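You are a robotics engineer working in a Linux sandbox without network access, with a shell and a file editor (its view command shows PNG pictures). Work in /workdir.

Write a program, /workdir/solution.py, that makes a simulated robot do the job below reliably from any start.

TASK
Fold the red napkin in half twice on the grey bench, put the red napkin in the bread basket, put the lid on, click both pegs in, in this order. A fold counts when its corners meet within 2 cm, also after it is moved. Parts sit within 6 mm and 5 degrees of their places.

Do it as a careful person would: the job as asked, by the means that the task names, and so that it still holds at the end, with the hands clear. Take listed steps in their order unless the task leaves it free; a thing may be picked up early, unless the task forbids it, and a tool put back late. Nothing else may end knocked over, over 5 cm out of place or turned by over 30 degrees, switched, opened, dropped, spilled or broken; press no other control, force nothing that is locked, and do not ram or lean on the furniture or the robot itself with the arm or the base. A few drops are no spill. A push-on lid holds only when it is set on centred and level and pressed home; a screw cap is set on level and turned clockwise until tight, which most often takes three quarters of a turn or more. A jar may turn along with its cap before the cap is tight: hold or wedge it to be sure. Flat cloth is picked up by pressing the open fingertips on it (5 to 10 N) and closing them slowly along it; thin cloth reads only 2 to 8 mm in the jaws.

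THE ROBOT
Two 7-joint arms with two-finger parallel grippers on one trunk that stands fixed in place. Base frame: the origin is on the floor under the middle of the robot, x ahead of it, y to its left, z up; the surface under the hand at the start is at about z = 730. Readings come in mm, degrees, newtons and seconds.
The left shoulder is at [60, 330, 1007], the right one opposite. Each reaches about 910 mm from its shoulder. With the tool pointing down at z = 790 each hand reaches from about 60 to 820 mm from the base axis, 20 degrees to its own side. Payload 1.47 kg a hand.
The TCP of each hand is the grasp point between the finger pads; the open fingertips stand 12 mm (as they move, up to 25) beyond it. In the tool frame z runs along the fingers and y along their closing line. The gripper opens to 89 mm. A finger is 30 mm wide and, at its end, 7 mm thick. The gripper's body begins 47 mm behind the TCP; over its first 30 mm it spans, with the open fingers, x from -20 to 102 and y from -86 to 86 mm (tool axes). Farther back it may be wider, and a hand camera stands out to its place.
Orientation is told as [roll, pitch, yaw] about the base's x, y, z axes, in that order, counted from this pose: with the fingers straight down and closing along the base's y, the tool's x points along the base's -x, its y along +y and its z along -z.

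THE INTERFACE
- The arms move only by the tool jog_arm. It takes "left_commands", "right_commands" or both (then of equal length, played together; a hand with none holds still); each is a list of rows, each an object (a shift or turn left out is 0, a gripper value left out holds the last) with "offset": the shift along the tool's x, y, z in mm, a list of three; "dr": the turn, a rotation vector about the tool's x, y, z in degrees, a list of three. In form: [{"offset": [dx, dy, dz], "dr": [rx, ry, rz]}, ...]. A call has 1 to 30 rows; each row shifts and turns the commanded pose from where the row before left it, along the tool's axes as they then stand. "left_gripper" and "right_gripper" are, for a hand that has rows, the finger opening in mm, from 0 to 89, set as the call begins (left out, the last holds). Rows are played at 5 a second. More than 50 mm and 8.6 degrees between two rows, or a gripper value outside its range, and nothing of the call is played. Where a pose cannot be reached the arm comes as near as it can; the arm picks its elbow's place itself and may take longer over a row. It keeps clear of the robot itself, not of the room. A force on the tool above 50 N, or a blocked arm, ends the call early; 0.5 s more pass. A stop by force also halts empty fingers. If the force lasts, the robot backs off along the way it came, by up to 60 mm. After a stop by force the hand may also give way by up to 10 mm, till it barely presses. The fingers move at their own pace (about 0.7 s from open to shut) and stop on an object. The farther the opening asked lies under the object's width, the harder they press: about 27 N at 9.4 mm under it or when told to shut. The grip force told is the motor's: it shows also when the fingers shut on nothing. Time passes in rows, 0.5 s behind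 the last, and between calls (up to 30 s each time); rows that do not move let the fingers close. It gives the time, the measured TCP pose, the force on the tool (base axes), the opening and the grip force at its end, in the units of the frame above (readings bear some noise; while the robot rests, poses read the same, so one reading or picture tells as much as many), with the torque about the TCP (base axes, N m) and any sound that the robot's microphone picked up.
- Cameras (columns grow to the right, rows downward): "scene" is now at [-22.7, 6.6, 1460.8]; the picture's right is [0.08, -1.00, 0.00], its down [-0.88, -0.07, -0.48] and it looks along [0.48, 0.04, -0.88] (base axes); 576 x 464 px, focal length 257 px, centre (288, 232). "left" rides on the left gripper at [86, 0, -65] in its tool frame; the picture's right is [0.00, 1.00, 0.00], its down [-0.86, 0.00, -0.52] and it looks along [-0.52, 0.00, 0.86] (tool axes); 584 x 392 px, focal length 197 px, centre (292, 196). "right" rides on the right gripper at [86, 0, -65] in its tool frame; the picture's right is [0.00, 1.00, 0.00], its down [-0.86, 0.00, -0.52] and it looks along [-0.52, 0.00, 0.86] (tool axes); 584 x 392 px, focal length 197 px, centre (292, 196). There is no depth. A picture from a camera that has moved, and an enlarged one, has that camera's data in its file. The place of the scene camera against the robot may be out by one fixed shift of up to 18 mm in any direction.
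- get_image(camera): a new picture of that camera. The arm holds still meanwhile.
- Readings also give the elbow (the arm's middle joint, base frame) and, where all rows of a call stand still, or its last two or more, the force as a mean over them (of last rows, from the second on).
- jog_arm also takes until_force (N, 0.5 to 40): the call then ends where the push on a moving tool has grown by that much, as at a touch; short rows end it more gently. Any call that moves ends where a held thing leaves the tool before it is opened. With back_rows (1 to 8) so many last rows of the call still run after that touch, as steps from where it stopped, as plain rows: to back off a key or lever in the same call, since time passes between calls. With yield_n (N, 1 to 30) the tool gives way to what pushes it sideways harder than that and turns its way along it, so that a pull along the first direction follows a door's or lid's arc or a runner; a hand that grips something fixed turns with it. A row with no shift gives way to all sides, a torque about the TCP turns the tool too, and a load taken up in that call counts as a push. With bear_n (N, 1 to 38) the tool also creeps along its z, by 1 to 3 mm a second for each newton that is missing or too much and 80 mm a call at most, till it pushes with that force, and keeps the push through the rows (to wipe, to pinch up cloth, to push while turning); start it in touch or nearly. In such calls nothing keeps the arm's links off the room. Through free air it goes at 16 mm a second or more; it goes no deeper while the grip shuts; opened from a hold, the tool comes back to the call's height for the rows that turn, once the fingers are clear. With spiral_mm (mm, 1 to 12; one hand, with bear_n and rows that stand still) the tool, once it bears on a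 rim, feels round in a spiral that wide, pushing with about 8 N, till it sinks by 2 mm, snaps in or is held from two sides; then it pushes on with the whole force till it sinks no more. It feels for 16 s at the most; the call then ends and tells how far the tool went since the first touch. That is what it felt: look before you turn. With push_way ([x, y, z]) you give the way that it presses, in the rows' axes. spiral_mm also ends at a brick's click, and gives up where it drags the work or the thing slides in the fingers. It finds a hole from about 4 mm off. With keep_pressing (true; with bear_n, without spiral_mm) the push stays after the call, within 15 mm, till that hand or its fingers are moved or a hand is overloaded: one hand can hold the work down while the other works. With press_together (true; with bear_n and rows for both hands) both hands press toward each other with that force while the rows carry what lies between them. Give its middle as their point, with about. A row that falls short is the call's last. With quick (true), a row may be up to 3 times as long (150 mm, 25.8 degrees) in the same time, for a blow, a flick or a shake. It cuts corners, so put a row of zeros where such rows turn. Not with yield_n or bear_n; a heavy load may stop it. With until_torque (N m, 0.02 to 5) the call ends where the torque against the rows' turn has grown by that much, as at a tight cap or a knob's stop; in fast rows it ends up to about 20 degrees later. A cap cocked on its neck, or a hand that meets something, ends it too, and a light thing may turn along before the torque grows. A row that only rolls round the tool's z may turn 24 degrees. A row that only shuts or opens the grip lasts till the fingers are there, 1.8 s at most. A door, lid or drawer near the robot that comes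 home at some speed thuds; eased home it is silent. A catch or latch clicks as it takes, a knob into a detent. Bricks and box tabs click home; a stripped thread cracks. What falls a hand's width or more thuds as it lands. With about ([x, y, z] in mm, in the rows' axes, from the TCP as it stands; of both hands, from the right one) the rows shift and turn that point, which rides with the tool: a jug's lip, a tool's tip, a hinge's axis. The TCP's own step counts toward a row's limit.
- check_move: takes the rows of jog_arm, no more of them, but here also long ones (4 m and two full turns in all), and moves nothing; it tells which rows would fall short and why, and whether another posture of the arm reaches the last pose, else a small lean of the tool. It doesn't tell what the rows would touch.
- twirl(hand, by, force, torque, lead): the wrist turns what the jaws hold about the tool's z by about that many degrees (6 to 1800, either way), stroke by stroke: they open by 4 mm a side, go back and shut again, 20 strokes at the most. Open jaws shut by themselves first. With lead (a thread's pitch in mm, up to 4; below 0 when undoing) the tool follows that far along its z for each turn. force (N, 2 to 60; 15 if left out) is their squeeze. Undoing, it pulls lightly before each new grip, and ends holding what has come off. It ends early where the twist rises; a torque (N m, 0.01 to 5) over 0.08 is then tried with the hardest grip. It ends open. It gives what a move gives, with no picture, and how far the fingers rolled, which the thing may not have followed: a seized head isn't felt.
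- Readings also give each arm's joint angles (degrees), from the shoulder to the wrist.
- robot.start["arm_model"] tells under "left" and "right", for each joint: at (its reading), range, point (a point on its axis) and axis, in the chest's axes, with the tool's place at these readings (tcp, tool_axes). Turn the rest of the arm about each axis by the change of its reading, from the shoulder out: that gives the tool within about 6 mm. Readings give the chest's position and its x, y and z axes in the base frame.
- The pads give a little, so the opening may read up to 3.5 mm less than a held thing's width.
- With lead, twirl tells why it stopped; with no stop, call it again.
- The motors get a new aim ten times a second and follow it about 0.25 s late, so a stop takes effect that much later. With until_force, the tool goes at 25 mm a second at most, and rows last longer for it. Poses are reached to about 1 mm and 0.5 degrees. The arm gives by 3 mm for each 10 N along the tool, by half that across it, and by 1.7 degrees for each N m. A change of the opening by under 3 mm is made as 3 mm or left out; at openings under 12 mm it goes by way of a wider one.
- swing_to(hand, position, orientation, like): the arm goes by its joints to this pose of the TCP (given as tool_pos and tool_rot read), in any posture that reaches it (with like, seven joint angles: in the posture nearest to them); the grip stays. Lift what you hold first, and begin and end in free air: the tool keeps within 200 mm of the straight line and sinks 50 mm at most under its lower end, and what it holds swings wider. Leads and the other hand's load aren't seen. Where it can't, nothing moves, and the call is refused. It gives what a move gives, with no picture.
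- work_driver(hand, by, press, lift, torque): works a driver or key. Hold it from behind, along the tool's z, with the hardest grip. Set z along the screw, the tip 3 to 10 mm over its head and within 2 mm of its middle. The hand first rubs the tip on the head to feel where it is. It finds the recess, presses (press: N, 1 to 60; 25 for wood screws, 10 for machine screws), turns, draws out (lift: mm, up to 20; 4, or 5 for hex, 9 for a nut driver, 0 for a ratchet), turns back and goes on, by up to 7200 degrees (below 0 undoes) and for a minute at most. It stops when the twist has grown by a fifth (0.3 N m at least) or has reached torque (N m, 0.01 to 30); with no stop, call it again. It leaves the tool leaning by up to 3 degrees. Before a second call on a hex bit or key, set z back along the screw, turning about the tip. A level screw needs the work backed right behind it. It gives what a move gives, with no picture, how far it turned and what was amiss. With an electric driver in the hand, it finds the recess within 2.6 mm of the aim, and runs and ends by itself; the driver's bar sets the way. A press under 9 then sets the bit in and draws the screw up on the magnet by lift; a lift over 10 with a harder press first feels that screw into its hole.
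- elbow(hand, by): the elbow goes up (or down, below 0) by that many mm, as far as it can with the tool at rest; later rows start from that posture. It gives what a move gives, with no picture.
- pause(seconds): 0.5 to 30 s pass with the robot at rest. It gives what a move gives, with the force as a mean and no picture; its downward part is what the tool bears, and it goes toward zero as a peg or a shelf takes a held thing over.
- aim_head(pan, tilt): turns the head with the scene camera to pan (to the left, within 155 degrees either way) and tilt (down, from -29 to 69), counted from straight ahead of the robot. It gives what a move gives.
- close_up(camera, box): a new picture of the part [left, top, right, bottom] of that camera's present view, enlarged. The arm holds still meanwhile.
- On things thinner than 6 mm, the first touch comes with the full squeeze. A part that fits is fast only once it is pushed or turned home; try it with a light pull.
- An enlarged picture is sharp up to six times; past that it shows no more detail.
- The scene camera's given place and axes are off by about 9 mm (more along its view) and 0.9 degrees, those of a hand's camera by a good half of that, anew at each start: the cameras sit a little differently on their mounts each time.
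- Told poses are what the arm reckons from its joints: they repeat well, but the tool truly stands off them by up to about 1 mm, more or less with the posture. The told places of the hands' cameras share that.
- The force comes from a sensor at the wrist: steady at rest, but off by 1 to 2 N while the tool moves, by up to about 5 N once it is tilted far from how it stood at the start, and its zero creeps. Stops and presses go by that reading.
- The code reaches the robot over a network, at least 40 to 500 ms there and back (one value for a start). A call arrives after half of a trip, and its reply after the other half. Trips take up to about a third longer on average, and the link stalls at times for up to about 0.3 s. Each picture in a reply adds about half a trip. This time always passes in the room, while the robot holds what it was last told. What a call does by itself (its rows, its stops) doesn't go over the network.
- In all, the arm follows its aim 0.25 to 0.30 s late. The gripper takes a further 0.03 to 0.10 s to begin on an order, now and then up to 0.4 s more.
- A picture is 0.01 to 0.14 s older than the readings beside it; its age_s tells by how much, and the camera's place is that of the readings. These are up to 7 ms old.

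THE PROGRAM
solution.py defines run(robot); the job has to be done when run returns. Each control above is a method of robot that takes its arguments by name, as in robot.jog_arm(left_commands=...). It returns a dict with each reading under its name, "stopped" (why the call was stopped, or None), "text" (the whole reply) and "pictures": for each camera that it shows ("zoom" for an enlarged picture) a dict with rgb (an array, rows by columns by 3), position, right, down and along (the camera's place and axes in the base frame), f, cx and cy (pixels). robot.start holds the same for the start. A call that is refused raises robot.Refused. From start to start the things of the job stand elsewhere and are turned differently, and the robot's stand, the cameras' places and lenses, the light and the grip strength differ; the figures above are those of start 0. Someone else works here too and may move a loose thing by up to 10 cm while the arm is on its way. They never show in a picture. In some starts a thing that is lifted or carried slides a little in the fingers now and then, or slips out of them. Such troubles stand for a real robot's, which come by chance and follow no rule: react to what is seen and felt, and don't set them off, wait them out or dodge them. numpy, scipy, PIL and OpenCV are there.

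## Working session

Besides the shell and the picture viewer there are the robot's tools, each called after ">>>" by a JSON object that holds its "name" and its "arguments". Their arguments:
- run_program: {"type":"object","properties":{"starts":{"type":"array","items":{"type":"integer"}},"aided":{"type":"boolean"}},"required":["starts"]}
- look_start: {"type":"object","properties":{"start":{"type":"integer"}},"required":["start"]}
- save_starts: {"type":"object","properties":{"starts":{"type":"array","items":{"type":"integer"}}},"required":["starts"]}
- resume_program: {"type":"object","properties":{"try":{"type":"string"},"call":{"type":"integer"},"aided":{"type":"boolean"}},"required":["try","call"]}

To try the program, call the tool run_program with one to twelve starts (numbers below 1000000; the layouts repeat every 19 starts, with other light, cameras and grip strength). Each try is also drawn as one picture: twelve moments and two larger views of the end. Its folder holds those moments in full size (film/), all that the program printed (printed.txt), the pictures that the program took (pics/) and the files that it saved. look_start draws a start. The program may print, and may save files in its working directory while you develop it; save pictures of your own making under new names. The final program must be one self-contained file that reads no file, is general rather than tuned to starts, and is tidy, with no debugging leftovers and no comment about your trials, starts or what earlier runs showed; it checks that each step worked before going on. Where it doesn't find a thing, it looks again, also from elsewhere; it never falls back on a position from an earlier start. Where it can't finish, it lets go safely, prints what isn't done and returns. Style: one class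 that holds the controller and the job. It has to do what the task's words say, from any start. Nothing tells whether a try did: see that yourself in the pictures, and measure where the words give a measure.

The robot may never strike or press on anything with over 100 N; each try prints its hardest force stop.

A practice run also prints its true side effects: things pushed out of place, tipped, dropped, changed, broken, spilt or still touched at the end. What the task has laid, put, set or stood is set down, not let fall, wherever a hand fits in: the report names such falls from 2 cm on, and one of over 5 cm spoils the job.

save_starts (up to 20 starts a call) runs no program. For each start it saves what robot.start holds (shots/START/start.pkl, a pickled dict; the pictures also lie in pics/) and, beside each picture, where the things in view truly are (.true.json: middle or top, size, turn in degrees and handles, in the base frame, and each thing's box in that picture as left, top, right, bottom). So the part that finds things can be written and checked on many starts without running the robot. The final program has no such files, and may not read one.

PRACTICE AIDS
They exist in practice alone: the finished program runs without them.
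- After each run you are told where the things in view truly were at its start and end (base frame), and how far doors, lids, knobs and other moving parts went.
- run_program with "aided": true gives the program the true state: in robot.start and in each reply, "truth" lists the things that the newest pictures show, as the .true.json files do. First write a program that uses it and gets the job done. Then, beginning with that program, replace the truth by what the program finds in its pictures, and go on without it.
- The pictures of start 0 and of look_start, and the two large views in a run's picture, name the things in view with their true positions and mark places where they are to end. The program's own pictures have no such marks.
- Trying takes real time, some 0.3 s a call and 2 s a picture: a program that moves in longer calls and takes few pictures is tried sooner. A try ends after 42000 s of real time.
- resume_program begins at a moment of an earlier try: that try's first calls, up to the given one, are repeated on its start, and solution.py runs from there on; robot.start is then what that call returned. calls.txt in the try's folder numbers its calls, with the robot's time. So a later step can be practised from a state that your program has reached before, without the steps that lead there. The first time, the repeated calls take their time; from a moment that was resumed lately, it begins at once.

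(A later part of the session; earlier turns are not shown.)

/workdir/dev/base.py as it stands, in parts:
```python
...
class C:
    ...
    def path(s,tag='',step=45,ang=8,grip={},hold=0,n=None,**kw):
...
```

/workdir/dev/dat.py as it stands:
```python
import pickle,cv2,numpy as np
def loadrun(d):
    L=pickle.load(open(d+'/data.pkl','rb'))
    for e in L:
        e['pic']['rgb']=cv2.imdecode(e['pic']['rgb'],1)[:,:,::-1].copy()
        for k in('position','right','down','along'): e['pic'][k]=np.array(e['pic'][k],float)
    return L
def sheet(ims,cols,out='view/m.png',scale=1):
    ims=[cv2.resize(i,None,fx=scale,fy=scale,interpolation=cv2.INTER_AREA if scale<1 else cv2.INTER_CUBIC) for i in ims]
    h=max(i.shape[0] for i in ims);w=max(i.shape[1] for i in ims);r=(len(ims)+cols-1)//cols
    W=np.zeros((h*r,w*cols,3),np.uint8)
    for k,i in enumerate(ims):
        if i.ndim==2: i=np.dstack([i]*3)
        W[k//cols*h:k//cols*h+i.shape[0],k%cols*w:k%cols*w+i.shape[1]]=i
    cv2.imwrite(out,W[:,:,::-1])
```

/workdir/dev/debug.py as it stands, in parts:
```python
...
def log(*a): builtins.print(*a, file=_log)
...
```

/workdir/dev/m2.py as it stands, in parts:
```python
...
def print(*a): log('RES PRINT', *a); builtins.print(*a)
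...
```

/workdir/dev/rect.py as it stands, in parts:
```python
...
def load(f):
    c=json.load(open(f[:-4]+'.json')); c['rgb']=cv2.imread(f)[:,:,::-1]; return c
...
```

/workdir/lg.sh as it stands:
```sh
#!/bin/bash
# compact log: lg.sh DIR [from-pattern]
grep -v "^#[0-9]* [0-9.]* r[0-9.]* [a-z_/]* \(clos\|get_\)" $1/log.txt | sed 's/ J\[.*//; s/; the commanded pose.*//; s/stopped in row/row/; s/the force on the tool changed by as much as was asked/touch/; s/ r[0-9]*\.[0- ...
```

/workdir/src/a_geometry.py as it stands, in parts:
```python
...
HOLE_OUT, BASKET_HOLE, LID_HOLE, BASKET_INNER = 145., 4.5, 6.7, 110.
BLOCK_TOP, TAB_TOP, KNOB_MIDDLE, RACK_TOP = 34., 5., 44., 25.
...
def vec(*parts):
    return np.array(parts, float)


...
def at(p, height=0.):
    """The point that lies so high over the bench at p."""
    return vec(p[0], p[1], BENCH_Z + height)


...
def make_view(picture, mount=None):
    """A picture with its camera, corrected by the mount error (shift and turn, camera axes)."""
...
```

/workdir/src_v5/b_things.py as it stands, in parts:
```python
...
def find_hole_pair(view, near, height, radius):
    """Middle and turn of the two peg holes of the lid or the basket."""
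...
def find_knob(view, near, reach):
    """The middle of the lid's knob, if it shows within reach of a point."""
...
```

```bash
cd /workdir; ./lg.sh runs/112_start42 | head -40; grep -n "clos\|get_" runs/112_start42/log.txt | head -30 | cut -c1-160; ls runs/112_start42/pics | head -40 | tr '\n' ' '
```

```text
#5 5.4 recover/straighten left=6 l [ 380.8 329.3 1080. ] y-0 F[-0.2, -0.2, 0.3] o88.9/0
#6 10.8 recover/straighten swin hand=left position=[380.0, 330.0, 1105.0] orientation=[0, 0, 200] like=[5, -10, 0, 120, 0, 70, 0] l [ 380.7 330.2 1080.2] y-160 F[0.1, 0.3, 0.0] o88.9/0
#7 13.9 recover/straighten right=7 r [ 380.4 -329.3 1079.6] y-0 F[-0.3, 0.1, -0.1] o88.9/0
#8 19.4 recover/straighten swin hand=right position=[380.0, -330.0, 1105.0] orientation=[0, 0, 160] like=[5, -10, 0, 120, 0, 70, 0] r [ 380.1 -329.9 1079.6] y160 F[-0.1, 0.2, 0.0] o88.9/0
#9 22.9 recover/survey/travel left=13 right=13 l [ 439.1 539.8 1130.3] y-90 F[-0.2, 0.1, 0.0] o88.9/0 r [ 440.2 -480.4 1130.4] y90 F[-0.2, 0.1, 0.0] o88.9/0
#12 27.7 recover/survey/travel left=14 l [ 440.6 129.8 1130.7] y-90 F[0.1, 0.1, -0.3] o88.9/0
#14 31.9 note_weaves/locate/look/travel right=12 r [ 597.1 -213. 1047.8] y90 l[ -0. -13.] F[-0.3, 0.1, 0.0] o88.9/0
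#16 35.6 note_weaves/locate/look/travel left=10 l [ 470.8 347.3 1017.9] y-90 l[-0. 13.] F[0.4, 0.1, 0.0] o88.9/0
#18 40.4 advance_napkin/view_napkin/travel left=13 right=13 l [ 485.8 -32.5 1102.9] y-90 l[ 3. 13.] F[-0.2, 0.1, 0.1] o88.9/0 r [ 399.9 -440. 1010.6] y90 F[-0.2, 0.3, 0.0] o88.9/0
RES p0s call 19 t 40 sides 123 71 269 197 diag 188 209 open 0.3 top 60.0
#20 44.6 measure_lid/locate/look/travel left=13 l [ 469.6 337.3 1019. ] y-90 l[ 0. 13.] F[-0.1, -0.2, 0.1] o88.9/0
#22 52.1 prepare_napkin/clear_zone/carry_lid/travel left=27 leftG=50.0 l [470.7 399.9 838.2] y85 F[0.2, 0.1, 0.2] o49.9/0
RES PRINT Trying again: the lid is no longer where it was
#24 54.1 recover/put_back/hold left=1 right=1 leftG=67.9 rightG=89.0 l [470.7 399.9 838.4] y85 F[0.2, -0.2, 0.1] o68.1/0 r [ 400.1 -439.9 1010.7] y90 F[0.0, 0.4, -0.1] o88.9/0
#25 55.8 recover/put_back left=3 right=3 l [471. 399.9 898.5] y85 F[0.7, 0.3, 0.2] o68.1/0 r [ 400.3 -439.7 1071. ] y90 F[-0.1, 0.2, -0.2] o88.9/0
#26 61.9 recover/rest/travel left=26 right=26 l [ 399.7 440.6 1008.5] y-90 F[0.0, 0.0, 0.2] o68.1/0 r [ 400.5 -440.1 1010.7] y90 F[0.0, 0.2, 0.0] o88.9/0
#27 64.4 recover/survey/travel left=8 right=8 l [ 389.6 489.6 1130.1] y-90 F[0.2, -0.1, 0.0] o68.1/0 r [ 390. -529.9 1130.5] y90 F[-0.2, 0.2, -0.2] o88.9/0
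#30 69.3 recover/survey/travel left=14 l [ 388.4 79.5 1129.5] y-90 F[0.2, -0.1, 0.0] o68.1/0
#32 73.4 look/make_room/rest/travel left=11 l [ 401.4 441.5 1010.1] y-90 F[0.1, 0.1, -0.1] o68.1/0
#33 76.9 note_weaves/locate/look/travel right=13 r [ 597. -238.9 1045.4] y90 l[ -0. -13.] F[-0.1, 0.3, -0.1] o88.9/0
#36 80.3 note_weaves/locate/look/travel right=6 r [ 626.7 -165.6 1046.9] y90 l[ -0. -13.] F[-0.1, 0.1, 0.0] o88.9/0
#38 83.4 note_weaves/locate/look/travel left=7 l [ 467.4 343.7 1018.2] y-90 l[-0. 13.] F[-0.3, 0.1, 0.1] o68.1/0
#40 88.2 advance_napkin/view_napkin/travel left=13 right=13 l [ 486.5 -32.7 1102.7] y-90 l[ 4. 13.] F[-0.1, 0.2, 0.1] o68.1/0 r [ 400.4 -440.9 1010.9] y90 F[-0.2, 0.3, 0.1] o88.9/0
RES p0s call 41 t 88 sides 123 71 269 197 diag 188 209 open 0.3 top 60.0
#42 92.5 measure_lid/locate/look/travel left=13 l [ 469.9 337. 1019.2] y-90 l[ 0. 13.] F[0.1, 0.3, -0.3] o68.1/0
#44 99.8 prepare_napkin/clear_zone/carry_lid/travel left=27 leftG=50.0 l [469.8 400.3 838.8] y85 F[0.0, 0.1, 0.2] o49.9/0
RES PRINT Trying again: the lid is no longer where it was
#46 101.8 recover/put_back/hold left=1 right=1 leftG=67.9 rightG=89.0 l [469.8 400.3 838.8] y85 F[-0.2, 0.1, 0.3] o68.1/0 r [ 400.8 -440.9 1012. ] y90 F[-0.2, 0.3, -0.1] o88.9/0
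#47 103.3 recover/put_back left=3 right=3 l [469.8 400.3 899.2] y85 F[0.3, 0.0, 0.0] o68.1/0 r [ 400. -441.2 1071.3] y90 F[-0.2, 0.2, -0.2] o88.9/0
#48 109.4 recover/rest/travel left=26 right=26 l [ 400.3 440.1 1009.4] y-90 F[0.1, 0.1, 0.2] o68.1/0 r [ 400.5 -439.7 1008.9] y90 F[-0.3, 0.2, 0.0] o88.9/0
#49 112.2 recover/survey/travel left=9 right=9 l [ 480.2 579.6 1129.2] y-90 F[0.0, 0.2, 0.3] o68.1/0 r [ 480.3 -440.3 1129.8] y90 F[-0.3, 0.1, -0.3] o88.9/0
#52 117.1 recover/survey/travel left=14 l [ 479.7 169.7 1130.7] y-90 F[0.2, 0.3, 0.5] o68.1/0
#54 121.0 note_weaves/locate/look/travel right=11 r [ 599.1 -190.2 1047. ] y90 l[ 0. -13.] F[0.1, 0.3, 0.2] o88.9/0
#56 124.4 note_weaves/locate/look/travel left=9 l [ 472.2 349.2 1018. ] y-90 l[ 0. 13.] F[-0.2, 0.0, 0.1] o68.1/0
#58 129.2 advance_napkin/view_napkin/travel left=13 right=13 l [ 487.4 -33.1 1102.7] y-90 l[ 3. 13.] F[-0.3, -0.3, 0.3] o68.1/0 r [ 400. -440.3 1011.4] y90 F[-0.1, 0.2, -0.1] o88.9/0
RES p0s call 59 t 129 sides 123 71 269 197 diag 188 209 open 0.3 top 60.0
#60 133.5 measure_lid/locate/look/travel left=13 l [ 470.7 336.4 1017.6] y-90 l[ 1. 13.] F[-0.4, 0.1, 0.3] o68.1/0
#62 140.8 prepare_napkin/clear_zone/carry_lid/travel left=27 leftG=50.0 l [469.8 399.9 839.1] y85 F[-0.3, 0.0, 0.3] o49.9/0
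RES PRINT Trying again: the lid is no longer where it was
1:#1 0.0 r1.4 recover/calibrate get_ camera=left
2:#2 0.0 r1.8 recover/calibrate get_ camera=right
3:#3 0.0 r1.7 recover/calibrate clos camera=left box=[158, 180, 425, 359]
4:#4 0.0 r2.2 recover/calibrate clos camera=right box=[158, 180, 425, 359]
16:#10 22.9 r2.0 recover/survey/picture get_ camera=left
17:#11 22.9 r2.3 recover/survey/picture get_ camera=right
20:#13 27.7 r2.2 recover/survey/picture get_ camera=left
23:#15 31.9 r1.5 note_weaves/locate/look/picture clos camera=right box=[125, 0, 458, 224]
26:#17 35.6 r1.9 note_weaves/locate/look/picture clos camera=left box=[125, 1, 459, 225]
30:#19 40.4 r1.5 advance_napkin/view_napkin/picture clos camera=left box=[118, 0, 456, 227]
34:#21 44.6 r1.8 measure_lid/locate/look/picture clos camera=left box=[126, 4, 457, 226]
37:#23 52.1 r1.8 prepare_napkin/clear_zone/carry_lid/picture get_ camera=left
51:#28 64.4 r1.5 recover/survey/picture get_ camera=left
52:#29 64.4 r1.6 recover/survey/picture get_ camera=right
55:#31 69.3 r2.1 recover/survey/picture get_ camera=left
60:#34 76.9 r2.2 note_weaves/locate/look/picture clos camera=right box=[124, 1, 459, 226]
61:#35 76.9 r1.9 survey/note_weaves/locate/picture get_ camera=right
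64:#37 80.3 r1.6 note_weaves/locate/look/picture clos camera=right box=[125, 1, 459, 225]
67:#39 83.4 r2.4 note_weaves/locate/look/picture clos camera=left box=[125, 0, 460, 224]
71:#41 88.2 r1.8 advance_napkin/view_napkin/picture clos camera=left box=[116, 0, 455, 227]
75:#43 92.5 r1.5 measure_lid/locate/look/picture clos camera=left box=[126, 3, 457, 226]
78:#45 99.8 r1.9 prepare_napkin/clear_zone/carry_lid/picture get_ camera=left
92:#50 112.2 r1.9 recover/survey/picture get_ camera=left
93:#51 112.2 r2.4 recover/survey/picture get_ camera=right
96:#53 117.1 r1.9 recover/survey/picture get_ camera=left
99:#55 121.0 r1.7 note_weaves/locate/look/picture clos camera=right box=[126, 0, 460, 225]
102:#57 124.4 r2.1 note_weaves/locate/look/picture clos camera=left box=[124, 1, 458, 225]
106:#59 129.2 r1.8 advance_napkin/view_napkin/picture clos camera=left box=[117, 0, 456, 227]
110:#61 133.5 r2.1 measure_lid/locate/look/picture clos camera=left box=[123, 1, 457, 225]
113:#63 140.8 r1.7 prepare_napkin/clear_zone/carry_lid/picture get_ camera=left
000_left.json 000_left.png 000_right.json 000_right.png 000_scene.json 000_scene.png 001_left.json 001_left.png 002_right.json 002_right.png 003_zoom.json 003_zoom.png 004_zoom.json 004_zoom.png 013_left.json 013_left.png 014_right.json 014_right.png 017_left.json 017_left.png 019_zoom.json 019_zoom.png 022_zoom.json 022_zoom.png 024_zoom.json 024_zoom.png 027_zoom.json 027_zoom.png 030_left.json 030_left.png 036_left.json 036_left.png 037_right.json 037_right.png 040_left.json 040_left.png 044_zoom.json 044_zoom.png 045_right.json 045_right.png 
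```

```bash
cd /workdir; cat dev/lib.py; ls runs/112_start42/pics | sed -n '25,60p' | tr '\n' ' '; python3 - <<'E'
import cv2,numpy as np
d='/workdir/runs/112_start42/pics/'
ims=[cv2.imread(d+n) for n in ('027_zoom.png','030_left.png','044_zoom.png','045_right.png')]
cv2.imwrite('/workdir/view/m.png',np.vstack([np.hstack(ims[:2]),np.hstack(ims[2:])]))
E
```

```text
import sys,pickle,json,glob,time; sys.path.insert(0,'/workdir/dev')
from dat import *
for _f in sorted(glob.glob('/workdir/src/[a-c]_*.py')): exec(open(_f).read())
show=lambda im:np.ascontiguousarray(np.clip(im[::-1,::-1],0,255).astype(np.uint8))
np.set_printoptions(suppress=True,linewidth=200)
024_zoom.json 024_zoom.png 027_zoom.json 027_zoom.png 030_left.json 030_left.png 036_left.json 036_left.png 037_right.json 037_right.png 040_left.json 040_left.png 044_zoom.json 044_zoom.png 045_right.json 045_right.png 047_zoom.json 047_zoom.png 050_zoom.json 050_zoom.png 052_zoom.json 052_zoom.png 055_zoom.json 055_zoom.png 058_left.json 058_left.png 064_left.json 064_left.png 065_right.json 065_right.png 068_left.json 068_left.png 070_zoom.json 070_zoom.png 073_zoom.json 073_zoom.png 
```

View /workdir/view/m.png

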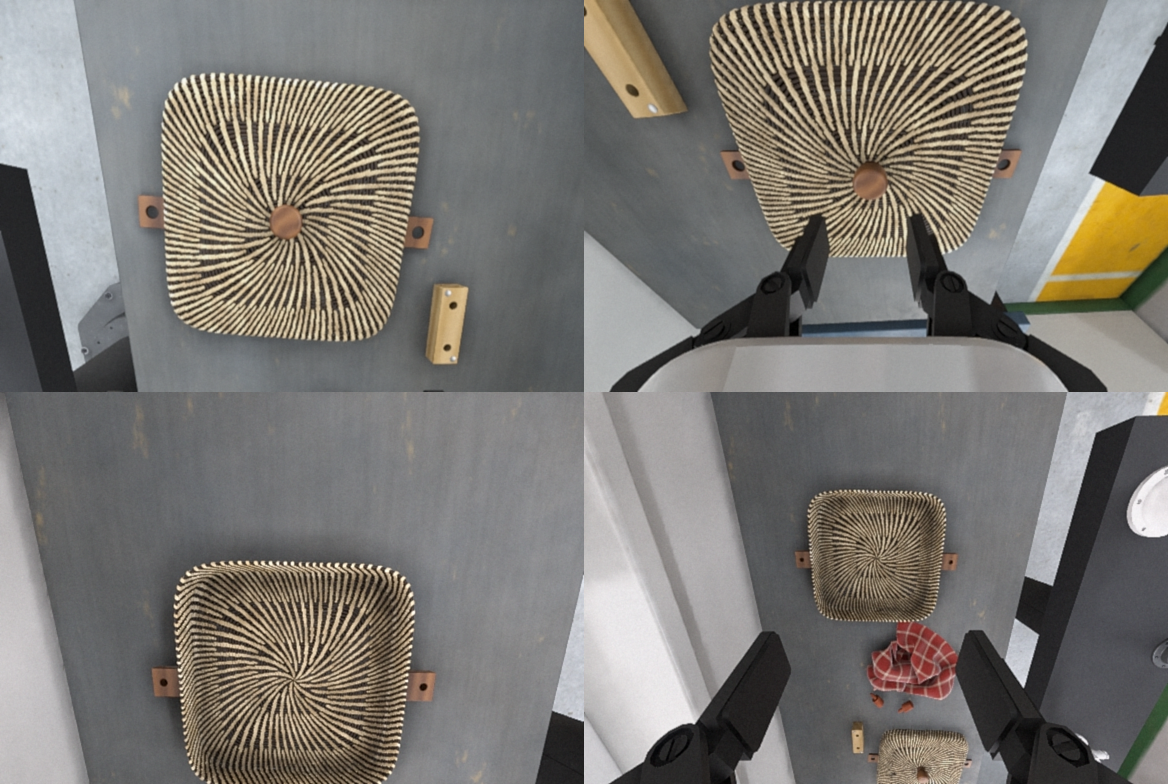

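```bash
cd /workdir; cat dev/dat.py | head -50; cat > /tmp/k.py <<'E'
import sys,re; sys.path.insert(0,'/workdir/dev')
from lib import *
for d in sorted(glob.glob('/workdir/runs/112_*')+glob.glob('/workdir/runs/099_*')+glob.glob('/workdir/runs/089_*')):
    L=open(d+'/log.txt').read().split('\n'); st=sorted(glob.glob(d+'/state_*.pkl'))
    mount=pickle.load(open(st[0],'rb'))['mount'] if st else {'left':np.zeros(6),'right':np.zeros(6)}
    pics=sorted(f for f in glob.glob(d+'/pics/*.png') if not f.split('/')[-1].startswith('000')); k=-1; n=0
    for i,l in enumerate(L):
        if re.match(r'#\d+ \S+ \S+ \S* (get_|clos)',l):
            k+=1
            if 'carry_lid/picture' in l and n<3:
                n+=1; hand=l.split('camera=')[1].split()[0]; tip=vec(*map(float,re.search(r'\[(.*?)\]',L[i-1])[1].split()))
                p=json.load(open(pics[k][:-3]+'json')); p['rgb']=cv2.imread(pics[k])[:,:,::-1].copy(); v=make_view(p,mount[hand])
                pair=find_hole_pair(v,at(tip),TAB_TOP,LID_HOLE); knob=find_knob(v,at(tip),60)
                print(d[-11:],hand,'pair',None if not pair else (pair.centre-tip)[:2].round(1),'knob',None if knob is None else (knob-tip)[:2].round(1),'cam',(v.place-tip)[:2].round())
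E
python3 /tmp/k.py
```

```text
import pickle,cv2,numpy as np
def loadrun(d):
    L=pickle.load(open(d+'/data.pkl','rb'))
    for e in L:
        e['pic']['rgb']=cv2.imdecode(e['pic']['rgb'],1)[:,:,::-1].copy()
        for k in('position','right','down','along'): e['pic'][k]=np.array(e['pic'][k],float)
    return L
def sheet(ims,cols,out='view/m.png',scale=1):
    ims=[cv2.resize(i,None,fx=scale,fy=scale,interpolation=cv2.INTER_AREA if scale<1 else cv2.INTER_CUBIC) for i in ims]
    h=max(i.shape[0] for i in ims);w=max(i.shape[1] for i in ims);r=(len(ims)+cols-1)//cols
    W=np.zeros((h*r,w*cols,3),np.uint8)
    for k,i in enumerate(ims):
        if i.ndim==2: i=np.dstack([i]*3)
        W[k//cols*h:k//cols*h+i.shape[0],k%cols*w:k%cols*w+i.shape[1]]=i
    cv2.imwrite(out,W[:,:,::-1])
089_start21 left pair [-0.8  0.7] knob None cam [85. 24.]
089_start23 left pair None knob None cam [ -5. -85.]
089_start23 left pair [-1.9  1.3] knob None cam [ -5. -85.]
089_start24 left pair [ 1.3 -1.6] knob None cam [-4. 82.]
089_start24 right pair [-3.8 -0.6] knob None cam [50. 64.]
089_start24 right pair [-3.4 -1.1] knob None cam [50. 64.]
089_start26 left pair [0.7 0.8] knob None cam [84.  9.]
089_start26 left pair [-0.3  1. ] knob None cam [82. 12.]
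089_start26 right pair [-1.3  0.2] knob None cam [ 70. -44.]
089_start29 left pair [-0.4  3.5] knob None cam [-12. -80.]
089_start29 right pair [-0.2 -2.3] knob None cam [34. 79.]
089_start30 left pair [0.6 0. ] knob None cam [-2. 85.]
089_start30 left pair [ 0.6 -1.3] knob None cam [-1. 85.]
089_start30 left pair [ 0.4 -0.2] knob None cam [ 1. 85.]
099_start21 left pair [-1.5  0.2] knob None cam [85. 23.]
099_start33 left pair [0.  1.1] knob None cam [-20. -79.]
099_start33 left pair [-0.3 -1.7] knob None cam [28. 78.]
099_start33 right pair [0.1 1.5] knob None cam [81. 26.]
112_start40 left pair [-0.9  1.2] knob None cam [90. 25.]
112_start42 left pair None knob None cam [ -8. -85.]
112_start42 left pair None knob None cam [ -7. -85.]
112_start42 left pair None knob None cam [ -7. -86.]
112_start44 left pair [-1.9  0.9] knob None cam [84.  9.]
112_start44 left pair [-0.3  0.2] knob None cam [86. 10.]
112_start44 right pair [-0.4 -0.9] knob None cam [ 67. -51.]
112_start45 left pair [-0.4  0.5] knob None cam [85.  6.]
112_start45 right pair [0.6 0.8] knob None cam [ 76. -37.]
112_start45 right pair [-0.1  1. ] knob None cam [ 76. -36.]
112_start49 left pair [0.6 0.7] knob None cam [ -0. -82.]
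112_start49 left pair [-0.6 -0.1] knob None cam [ -0. -82.]
112_start49 right pair [1.3 1. ] knob None cam [ 74. -49.]
112_start50 left pair [-0.9  0.3] knob None cam [ 25. -78.]
112_start50 right pair [-0.2 -0.5] knob None cam [62. 65.]
```

```bash
cd /workdir; ./lg.sh runs/112_start44 200 | awk '/RES part True/{c++} c>=2' | grep -v "survey\|recover/rest\|put_back" | cut -c1-210 | head -120
```

```text
RES part True min 31
#187 404.9 fetch_peg/examine/look/travel left=12 leftG=40.0 l [621. 234.6 850.3] y-90 F[-0.8, 0.2, 0.0] o39.7/0
#189 409.4 stand_peg/fetch_peg/take_peg/travel left=15 leftG=26.0 l [641.5 322. 759.8] y-180 l[ 2. -0.] F[-0.6, 0.2, -0.2] o25.7/0
#190 411.2 click_peg/stand_peg/fetch_peg/take_peg left=5 until_force=8 l [642.2 321.5 732.2] y-180 l[2. 0.] F[-0.5, 0.0, 0.0] o25.7/0
#191 412.6 stand_peg/fetch_peg/take_peg/hold left=1 leftG=0.0 l [642.5 321.5 732.5] y-180 l[2. 0.] F[-0.6, 0.0, 0.0] o8.1/28
#192 414.6 click_peg/stand_peg/hand_over/travel left=17 right=17 leftG=0.0 rightG=40.0 l [582.1 261.8 804.9] y-156 l[ 1. -12.] F[-0.6, 0.1, -0.2] o0.0/23 r [ 452.8 -144.5 1003.4] y114 l[0. 3.] F[-0.5,
RES PRINT Trying again: something slipped out of a hand
RES PRINT Trying again: the lid or the basket is not seen
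#209 443.1 look/make_room/rest/travel left=9 l [ 399.7 440.7 1009.9] y-90 F[-0.4, 0.1, -0.4] o58.1/0
#210 446.6 click_peg/peg_stands/look/travel right=14 r [535.2 -78.3 909.5] y90 F[-0.2, 0.7, -0.1] o75.6/0
#212 450.0 look/make_room/rest/travel right=11 r [ 399.7 -440.4 1011.9] y90 F[-0.5, 0.6, 0.0] o75.6/0
#213 453.4 fetch_peg/examine/look/travel left=12 leftG=40.0 l [559.5 180.4 850.2] y-90 F[-0.7, 0.3, -0.4] o40.0/0
#215 455.6 fetch_peg/lay_peg/take_peg/travel left=5 leftG=44.0 l [557. 273.5 765.9] y-107 F[-0.7, 0.3, -0.5] o44.0/0
#216 457.5 stand_peg/fetch_peg/lay_peg/take_peg left=5 until_force=8 l [558.5 272.1 738.7] y-107 F[-0.5, -0.1, -0.4] o44.0/0
#217 458.9 fetch_peg/lay_peg/take_peg/hold left=1 leftG=0.0 l [558.3 272.2 738.3] y-107 F[-0.3, 0.0, -0.1] o20.8/27
#218 461.4 click_peg/stand_peg/fetch_peg/lay_peg left=8 l [546.5 234.7 764.1] y-107 l[14. 43.] F[-0.4, -0.5, -0.4] o20.8/28
#219 463.9 click_peg/stand_peg/fetch_peg/lay_peg left=7 until_force=3 l [544.7 235.1 740.8] y-107 l[13. 43.] F[-0.5, -0.1, 0.0] o20.8/28 > row 7 (left hand): touch
#220 465.1 fetch_peg/lay_peg/let_go/hold left=1 leftG=44.0 l [544.6 235.1 740.8] y-107 l[13. 43.] F[-0.5, 0.0, 0.2] o43.5/0
#221 466.7 stand_peg/fetch_peg/lay_peg/let_go left=4 l [544.3 235.8 800.1] y-107 l[13. 43.] F[-0.8, -0.1, 0.1] o43.5/0
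#222 469.5 fetch_peg/examine/look/travel left=10 leftG=40.0 l [558.2 186. 851.4] y-90 F[-0.4, 0.1, -0.6] o39.7/0
#224 471.8 fetch_peg/examine/look/travel left=6 leftG=40.0 l [542.4 136.9 850.2] y-90 F[-0.5, 0.4, -0.5] o39.7/0
#226 478.6 stand_peg/fetch_peg/take_peg/travel left=28 leftG=26.0 l [533.5 191.8 760.2] y74 F[-0.7, 0.2, 0.2] o25.7/0
#227 480.5 click_peg/stand_peg/fetch_peg/take_peg left=5 until_force=8 l [534.5 193.7 731.3] y74 F[-0.6, 0.2, -0.2] o25.7/0
#228 481.8 stand_peg/fetch_peg/take_peg/hold left=1 leftG=0.0 l [534.4 193.9 731.4] y74 F[-0.5, 0.2, -0.1] o7.6/27
#229 485.4 click_peg/stand_peg/hand_over/travel left=29 right=29 leftG=0.0 rightG=40.0 l [506.2 150.8 805.3] y165 l[ 0. -21.] F[-0.3, 0.6, -0.4] o0.0/23 r [ 432.4 -215.6 947.4] y132 l[-0. 20.] F[-0.8,
RES PRINT Trying again: something slipped out of a hand
#238 502.3 look/make_room/rest/travel left=10 l [ 399.4 440.5 1008.9] y-90 F[-0.7, 0.2, -0.7] o40.0/0
#239 506.0 click_peg/peg_stands/look/travel right=15 r [535.4 -78.6 909.5] y90 F[-0.3, 0.3, -0.2] o57.5/0
#241 509.3 look/make_room/rest/travel right=11 r [ 400.5 -440.3 1012. ] y90 F[0.0, 0.5, -0.4] o57.5/0
#242 512.8 fetch_peg/examine/look/travel left=14 leftG=40.0 l [467.5 36.4 850.4] y-90 F[-0.5, 0.4, -0.4] o40.0/0
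#244 520.0 stand_peg/fetch_peg/take_peg/travel left=29 leftG=26.0 l [459. 105.4 759.2] y68 F[-0.4, 0.7, -0.1] o25.9/0
#245 521.8 click_peg/stand_peg/fetch_peg/take_peg left=5 until_force=8 l [459.7 104.2 731.9] y67 F[-0.7, 0.2, -0.2] o25.9/0
#246 523.2 stand_peg/fetch_peg/take_peg/hold left=1 leftG=0.0 l [459.7 104.2 732. ] y67 F[-0.4, 0.3, -0.5] o8.1/28
#247 527.2 click_peg/stand_peg/hand_over/travel left=29 right=29 leftG=0.0 rightG=40.0 l [466.3 102.3 805.5] y167 l[ -0. -22.] F[-0.4, 0.6, 0.0] o0.0/23 r [ 434.3 -202.1 943.2] y134 l[ 0. 22.] F[-1.0,
RES PRINT Trying again: something slipped out of a hand
#251 535.7 recover/ease_arms/straighten left=4 l [ 380. 330. 1079.7] y-90 F[-0.6, 0.6, -0.1] o40.0/0
#252 540.4 recover/ease_arms/straighten swin hand=left position=[380.0, 330.0, 1105.0] orientation=[0, 0, 200] like=[5, -10, 0, 120, 0, 70, 0] l [ 379.9 329.5 1080.2] y-160 F[-0.3, 0.6, -0.4] o40.0/0
RES PRINT Trying again: the lid or the basket is not seen
#266 564.4 look/make_room/rest/travel left=9 l [ 400.6 440.5 1009. ] y-90 F[-0.4, -0.1, -0.5] o58.1/0
#267 567.9 click_peg/peg_stands/look/travel right=14 r [535.3 -78.6 909.5] y90 F[-0.3, 0.7, -0.1] o75.6/0
#269 571.1 look/make_room/rest/travel right=11 r [ 398.6 -440.4 1010.5] y90 F[-0.2, 0.8, -0.6] o75.6/0
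#270 575.3 fetch_peg/examine/look/travel left=16 leftG=40.0 l [387.3 -32.9 852.1] y-90 F[-0.7, 0.1, -0.3] o40.0/0
#272 582.7 stand_peg/fetch_peg/take_peg/travel left=30 leftG=26.0 l [368.9 40.6 811.2] y38 F[-0.5, 0.5, -0.4] o25.9/0
#273 583.8 stand_peg/fetch_peg/take_peg/travel left=2 leftG=26.0 l [369.2 40.1 760.7] y38 F[-0.5, 0.2, -0.4] o25.9/0
#274 585.7 click_peg/stand_peg/fetch_peg/take_peg left=5 until_force=8 l [369.8 41.4 731.7] y38 F[-0.8, 0.4, -0.5] o25.9/0
#275 587.0 stand_peg/fetch_peg/take_peg/hold left=1 leftG=0.0 l [369.8 41.5 731.6] y38 F[-0.7, 0.3, -0.3] o8.1/28
#276 593.9 click_peg/stand_peg/hand_over/travel left=30 right=30 leftG=0.0 rightG=40.0 l [466.5 96.2 805. ] y-105 l[ 0. -42.] F[-0.5, 0.6, -0.7] o7.6/28 r [466.9 12.3 883.2] y174 l[ 0. 42.] F[-1.6, 2.
#277 595.3 click_peg/stand_peg/hand_over/travel left=3 right=3 leftG=0.0 rightG=40.0 l [473. 100.6 804.6] y-90 l[ 0. -45.] F[-0.5, 1.1, -1.0] o7.6/28 r [472.4 44.3 873.7] y180 l[ 0. 45.] F[-2.0, 2.5, 
#278 596.5 click_peg/stand_peg/hand_over left=2 right=2 l [473. 100.9 805.1] y-90 l[ -0. -45.] F[-0.5, 0.9, -1.0] o7.6/27 r [469.1 71.5 846.7] y-180 l[-0. 45.] F[-1.8, 2.7, -0.1] o39.7/0
#279 598.2 click_peg/stand_peg/hand_over right=4 until_force=6 r [471.1 86.5 831.3] y-180 l[-0. 45.] F[-1.9, 2.5, 0.0] o39.7/0
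#280 599.6 click_peg/stand_peg/hand_over/hold right=1 rightG=0.0 r [470.9 86.7 831.5] y-180 l[ 0. 45.] F[-2.0, 2.8, 0.2] o20.8/28
#281 600.9 click_peg/stand_peg/hand_over/hold left=1 leftG=40.0 l [473. 100.8 805.2] y-90 l[ -0. -45.] F[-0.5, 0.8, -0.9] o40.5/0
#282 602.5 click_peg/stand_peg/hand_over left=4 l [472.7 142. 847.2] y-90 l[ -0. -45.] F[-0.3, 0.6, -0.8] o40.5/0
#283 605.2 look/make_room/rest/travel left=10 l [ 399.7 441. 1008.7] y-90 F[-0.4, 0.1, -0.5] o40.5/0
#284 609.0 click_peg/stand_peg/look/travel right=15 r [507.2 -83.3 875.2] y109 F[0.1, 0.8, -0.2] o20.8/28
#286 615.5 click_peg/stand_peg/look/travel right=27 r [ 563.2 -245.6 874.3] y-71 F[-0.1, 0.8, -0.4] o20.8/28
#288 622.5 click_peg/stand_peg/travel right=30 r [ 535.8 -163.2 841.8] y61 F[-0.5, 0.7, -0.3] o20.8/27
#289 623.9 click_peg/stand_peg/travel right=3 r [ 535.7 -160.4 814.2] y53 F[0.0, 0.5, -0.2] o20.8/28
#290 626.2 click_peg/stand_peg right=8 until_force=10 r [ 536.4 -160.5 788.7] y54 F[-2.8, -0.1, 9.0] o20.8/28
#291 627.8 click_peg/stand_peg/let_go/hold right=1 rightG=40.0 r [ 536.4 -160.4 788.7] y54 F[0.0, 0.9, 0.0] o39.7/0
#292 629.0 click_peg/stand_peg/let_go right=2 r [ 534.3 -160.8 822.3] y53 F[-0.3, 0.4, -0.4] o39.7/0
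#293 630.3 click_peg/press_peg/hold right=1 rightG=0.0 r [ 535.2 -160.6 822.3] y53 F[-0.4, 0.9, -0.1] o0.0/23
#294 631.9 click_peg/press_peg/travel right=4 r [ 535.3 -163. 814.4] y53 F[-0.1, 0.9, 0.1] o0.0/23
#295 634.0 click_peg/press_peg right=8 until_force=2 r [ 534.5 -162.1 802.2] y53 F[-0.2, 0.6, 0.1] o0.0/22 > row 6 (right hand): touch
#296 635.2 click_peg/press_peg right=2 r [ 533.7 -162.4 801.9] y53 F[0.8, 1.5, 2.6] o0.0/22
#297 636.5 click_peg/press_peg right=3 r [ 534. -162.2 811.5] y53 F[0.0, 0.8, -0.2] o0.0/23 > heard: snap
#298 638.7 click_peg/press_peg right=7 until_force=2 r [ 534.1 -162.5 797.5] y53 F[-0.1, 0.4, 0.4] o0.0/23 > row 7 (right hand): touch
#299 639.9 click_peg/press_peg right=2 r [ 534.7 -163.5 846.9] y53 F[-0.3, 0.9, -0.2] o0.0/23
MARK part299 call 299 t 639.9
RES part True min 40
#300 642.2 click_peg/ease_arms/straighten left=4 l [ 380.1 330.7 1079.8] y-90 F[-0.6, 0.5, -0.5] o40.5/0
#301 647.9 click_peg/ease_arms/straighten swin hand=left position=[380.0, 330.0, 1105.0] orientation=[0, 0, 200] like=[5, -10, 0, 120, 0, 70, 0] l [ 380.1 329.8 1079.9] y-160 F[-0.4, 0.2, -0.6] o40.5/
#302 651.2 fetch_peg/examine/look/travel left=13 leftG=40.0 l [580.2 387.7 850.4] y-90 F[-0.7, 0.2, -0.5] o40.5/0
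#304 656.5 stand_peg/fetch_peg/take_peg/travel left=20 leftG=26.0 l [594.8 460.8 759.1] y138 F[-0.4, 0.2, -0.3] o26.5/0
#305 658.7 click_peg/stand_peg/fetch_peg/take_peg left=5 until_force=8 l [596.4 461.3 731.4] y138 F[-0.4, 0.6, -0.2] o26.5/0
#306 659.8 stand_peg/fetch_peg/take_peg/hold left=1 leftG=0.0 l [595.8 460.9 731.3] y138 F[-0.7, 0.4, -0.3] o7.6/28
#307 664.8 click_peg/stand_peg/hand_over/travel left=21 right=21 leftG=0.0 rightG=40.0 l [473.2 100. 804.9] y-90 l[ 0. -45.] F[-0.6, 0.9, -0.9] o7.6/28 r [471.3 44.8 873. ] y180 l[ 0. 45.] F[-1.8, 2.6
#308 665.9 click_peg/stand_peg/hand_over left=2 right=2 l [473.6 100.5 804.5] y-90 l[ 0. -45.] F[-0.5, 0.7, -0.5] o7.6/28 r [468.9 72. 846.9] y180 l[-0. 45.] F[-2.0, 2.6, -0.1] o40.0/0
#309 667.5 click_peg/stand_peg/hand_over right=4 until_force=6 r [470.7 86.3 831.1] y180 l[ 0. 45.] F[-2.1, 2.6, 0.0] o40.0/0
#310 668.9 click_peg/stand_peg/hand_over/hold right=1 rightG=0.0 r [470.7 86.2 831.5] y180 l[ 0. 45.] F[-2.1, 2.4, 0.4] o20.8/28
#311 670.2 click_peg/stand_peg/hand_over/hold left=1 leftG=40.0 l [473.6 100.3 804.4] y-90 l[ 0. -45.] F[-0.4, 0.7, -0.6] o39.2/0
#312 672.0 click_peg/stand_peg/hand_over left=5 l [472.9 142.9 847.5] y-90 l[ -0. -45.] F[-0.4, 1.1, -0.8] o39.2/0
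#313 674.7 look/make_room/rest/travel left=10 l [ 399.7 440.3 1011. ] y-90 F[-0.6, 0.1, -0.4] o39.7/0
#314 678.9 click_peg/stand_peg/look/travel right=17 r [ 341.3 -480.1 876.4] y-102 F[0.1, 0.8, -0.4] o20.5/28
#316 685.4 click_peg/stand_peg/look/travel right=27 r [ 376.4 -309.7 873.9] y78 F[-0.2, 0.6, -0.2] o20.5/28
#318 691.0 click_peg/stand_peg/travel right=23 r [ 355.2 -397.3 812.3] y-128 F[-0.7, 0.7, -0.1] o20.5/28
#319 692.8 click_peg/stand_peg right=7 until_force=10 r [ 356.5 -396.1 801.4] y-128 F[-0.2, 0.9, -0.1] o20.5/28 > row 5 (right hand): touch
#320 710.1 click_peg/stand_peg/hold right=3 bear_n=10 spiral_mm=4 r [ 355.9 -401.1 795.9] y-128 l[ 1. -0.] F[3.5, 0.2, 7.1][-0.2, -0.3, 0.01] o20.8/28 > the right tool went since the first touch: [-1.
#321 711.5 click_peg/stand_peg right=3 r [ 351.3 -399.6 820.7] y-128 F[-0.4, 0.5, -0.6] o20.8/28
RES PRINT Trying again: the peg does not enter its hole
RES PRINT Trying again: the lid or the basket is not seen
#338 742.1 click_peg/stand_peg/look/travel right=11 r [ 375.6 -310.5 874.6] y78 F[-0.3, 0.7, -0.3] o20.5/28
#340 748.7 click_peg/stand_peg/look/travel right=27 r [ 339.3 -477.7 874.6] y-103 F[0.0, 0.8, -0.2] o20.5/28
#342 751.0 click_peg/stand_peg/travel right=6 r [ 355.4 -404.8 812.4] y-126 F[-0.4, 0.6, -0.1] o20.5/28
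#343 752.6 click_peg/stand_peg right=7 until_force=10 r [ 355.4 -404.8 805.3] y-126 F[-0.2, 0.3, -0.1] o20.5/28 > row 5 (right hand): touch
#344 770.0 click_peg/stand_peg/hold right=3 bear_n=10 spiral_mm=4 r [ 352.8 -408.1 794.6] y-126 l[ 1. -0.] F[2.0, -3.6, 7.8][-0.21, -0.18, 0.01] o20.8/28 > the right tool went since the first touch: [
#345 771.4 click_peg/stand_peg right=3 r [ 348.1 -405.1 819.9] y-126 F[-0.3, 0.6, -0.2] o20.8/28
RES PRINT Trying again: the peg does not enter its hole
#354 789.5 click_peg/stand_peg/look/travel right=11 r [ 377.4 -318.4 875.3] y76 F[-0.4, 0.8, -0.2] o20.8/28
#356 796.0 click_peg/stand_peg/look/travel right=27 r [ 337.2 -487.2 875. ] y-104 F[-0.3, 0.6, 0.2] o20.8/27
#358 798.3 click_peg/stand_peg/travel right=6 r [ 346.8 -423.8 811.9] y-124 F[-0.5, 0.5, -0.1] o20.8/27
#359 800.4 click_peg/stand_peg right=7 until_force=10 r [ 349.1 -424.4 786.7] y-124 F[-1.3, -1.0, 5.0] o20.8/28
#360 802.2 click_peg/stand_peg/let_go/hold right=1 rightG=40.0 r [ 348.9 -424.3 786.5] y-124 F[-0.1, 0.9, 0.2] o39.7/0
#361 803.4 click_peg/stand_peg/let_go right=2 r [ 348.5 -424.1 823.3] y-124 F[-0.2, 0.7, -0.2] o39.7/0
#362 804.7 click_peg/press_peg/hold right=1 rightG=0.0 r [ 348.6 -423.7 823.2] y-124 F[-0.1, 0.5, -0.3] o0.0/24
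#363 806.3 click_peg/press_peg/travel right=4 r [ 350.7 -422. 814.2] y-124 F[0.1, 0.8, -0.2] o0.0/23
#364 808.6 click_peg/press_peg right=8 until_force=2 r [ 351. -421.6 797.8] y-124 F[0.1, 0.7, 0.2] o0.0/22 > row 8 (right hand): touch
#365 809.7 click_peg/press_peg right=2 r [ 350.4 -422. 845.8] y-124 F[-0.2, 0.8, -0.6] o0.0/23
MARK part365 call 365 t 809.7
RES part True min 50
#366 814.7 rest/travel left=21 right=21 l [ 399.4 439.7 1009.5] y-90 F[-0.5, 0.5, -0.5] o88.8/0 r [ 400.5 -439.4 1009.8] y90 F[-0.5, 0.9, -0.1] o0.0/22
RES PRINT The job is done.
```

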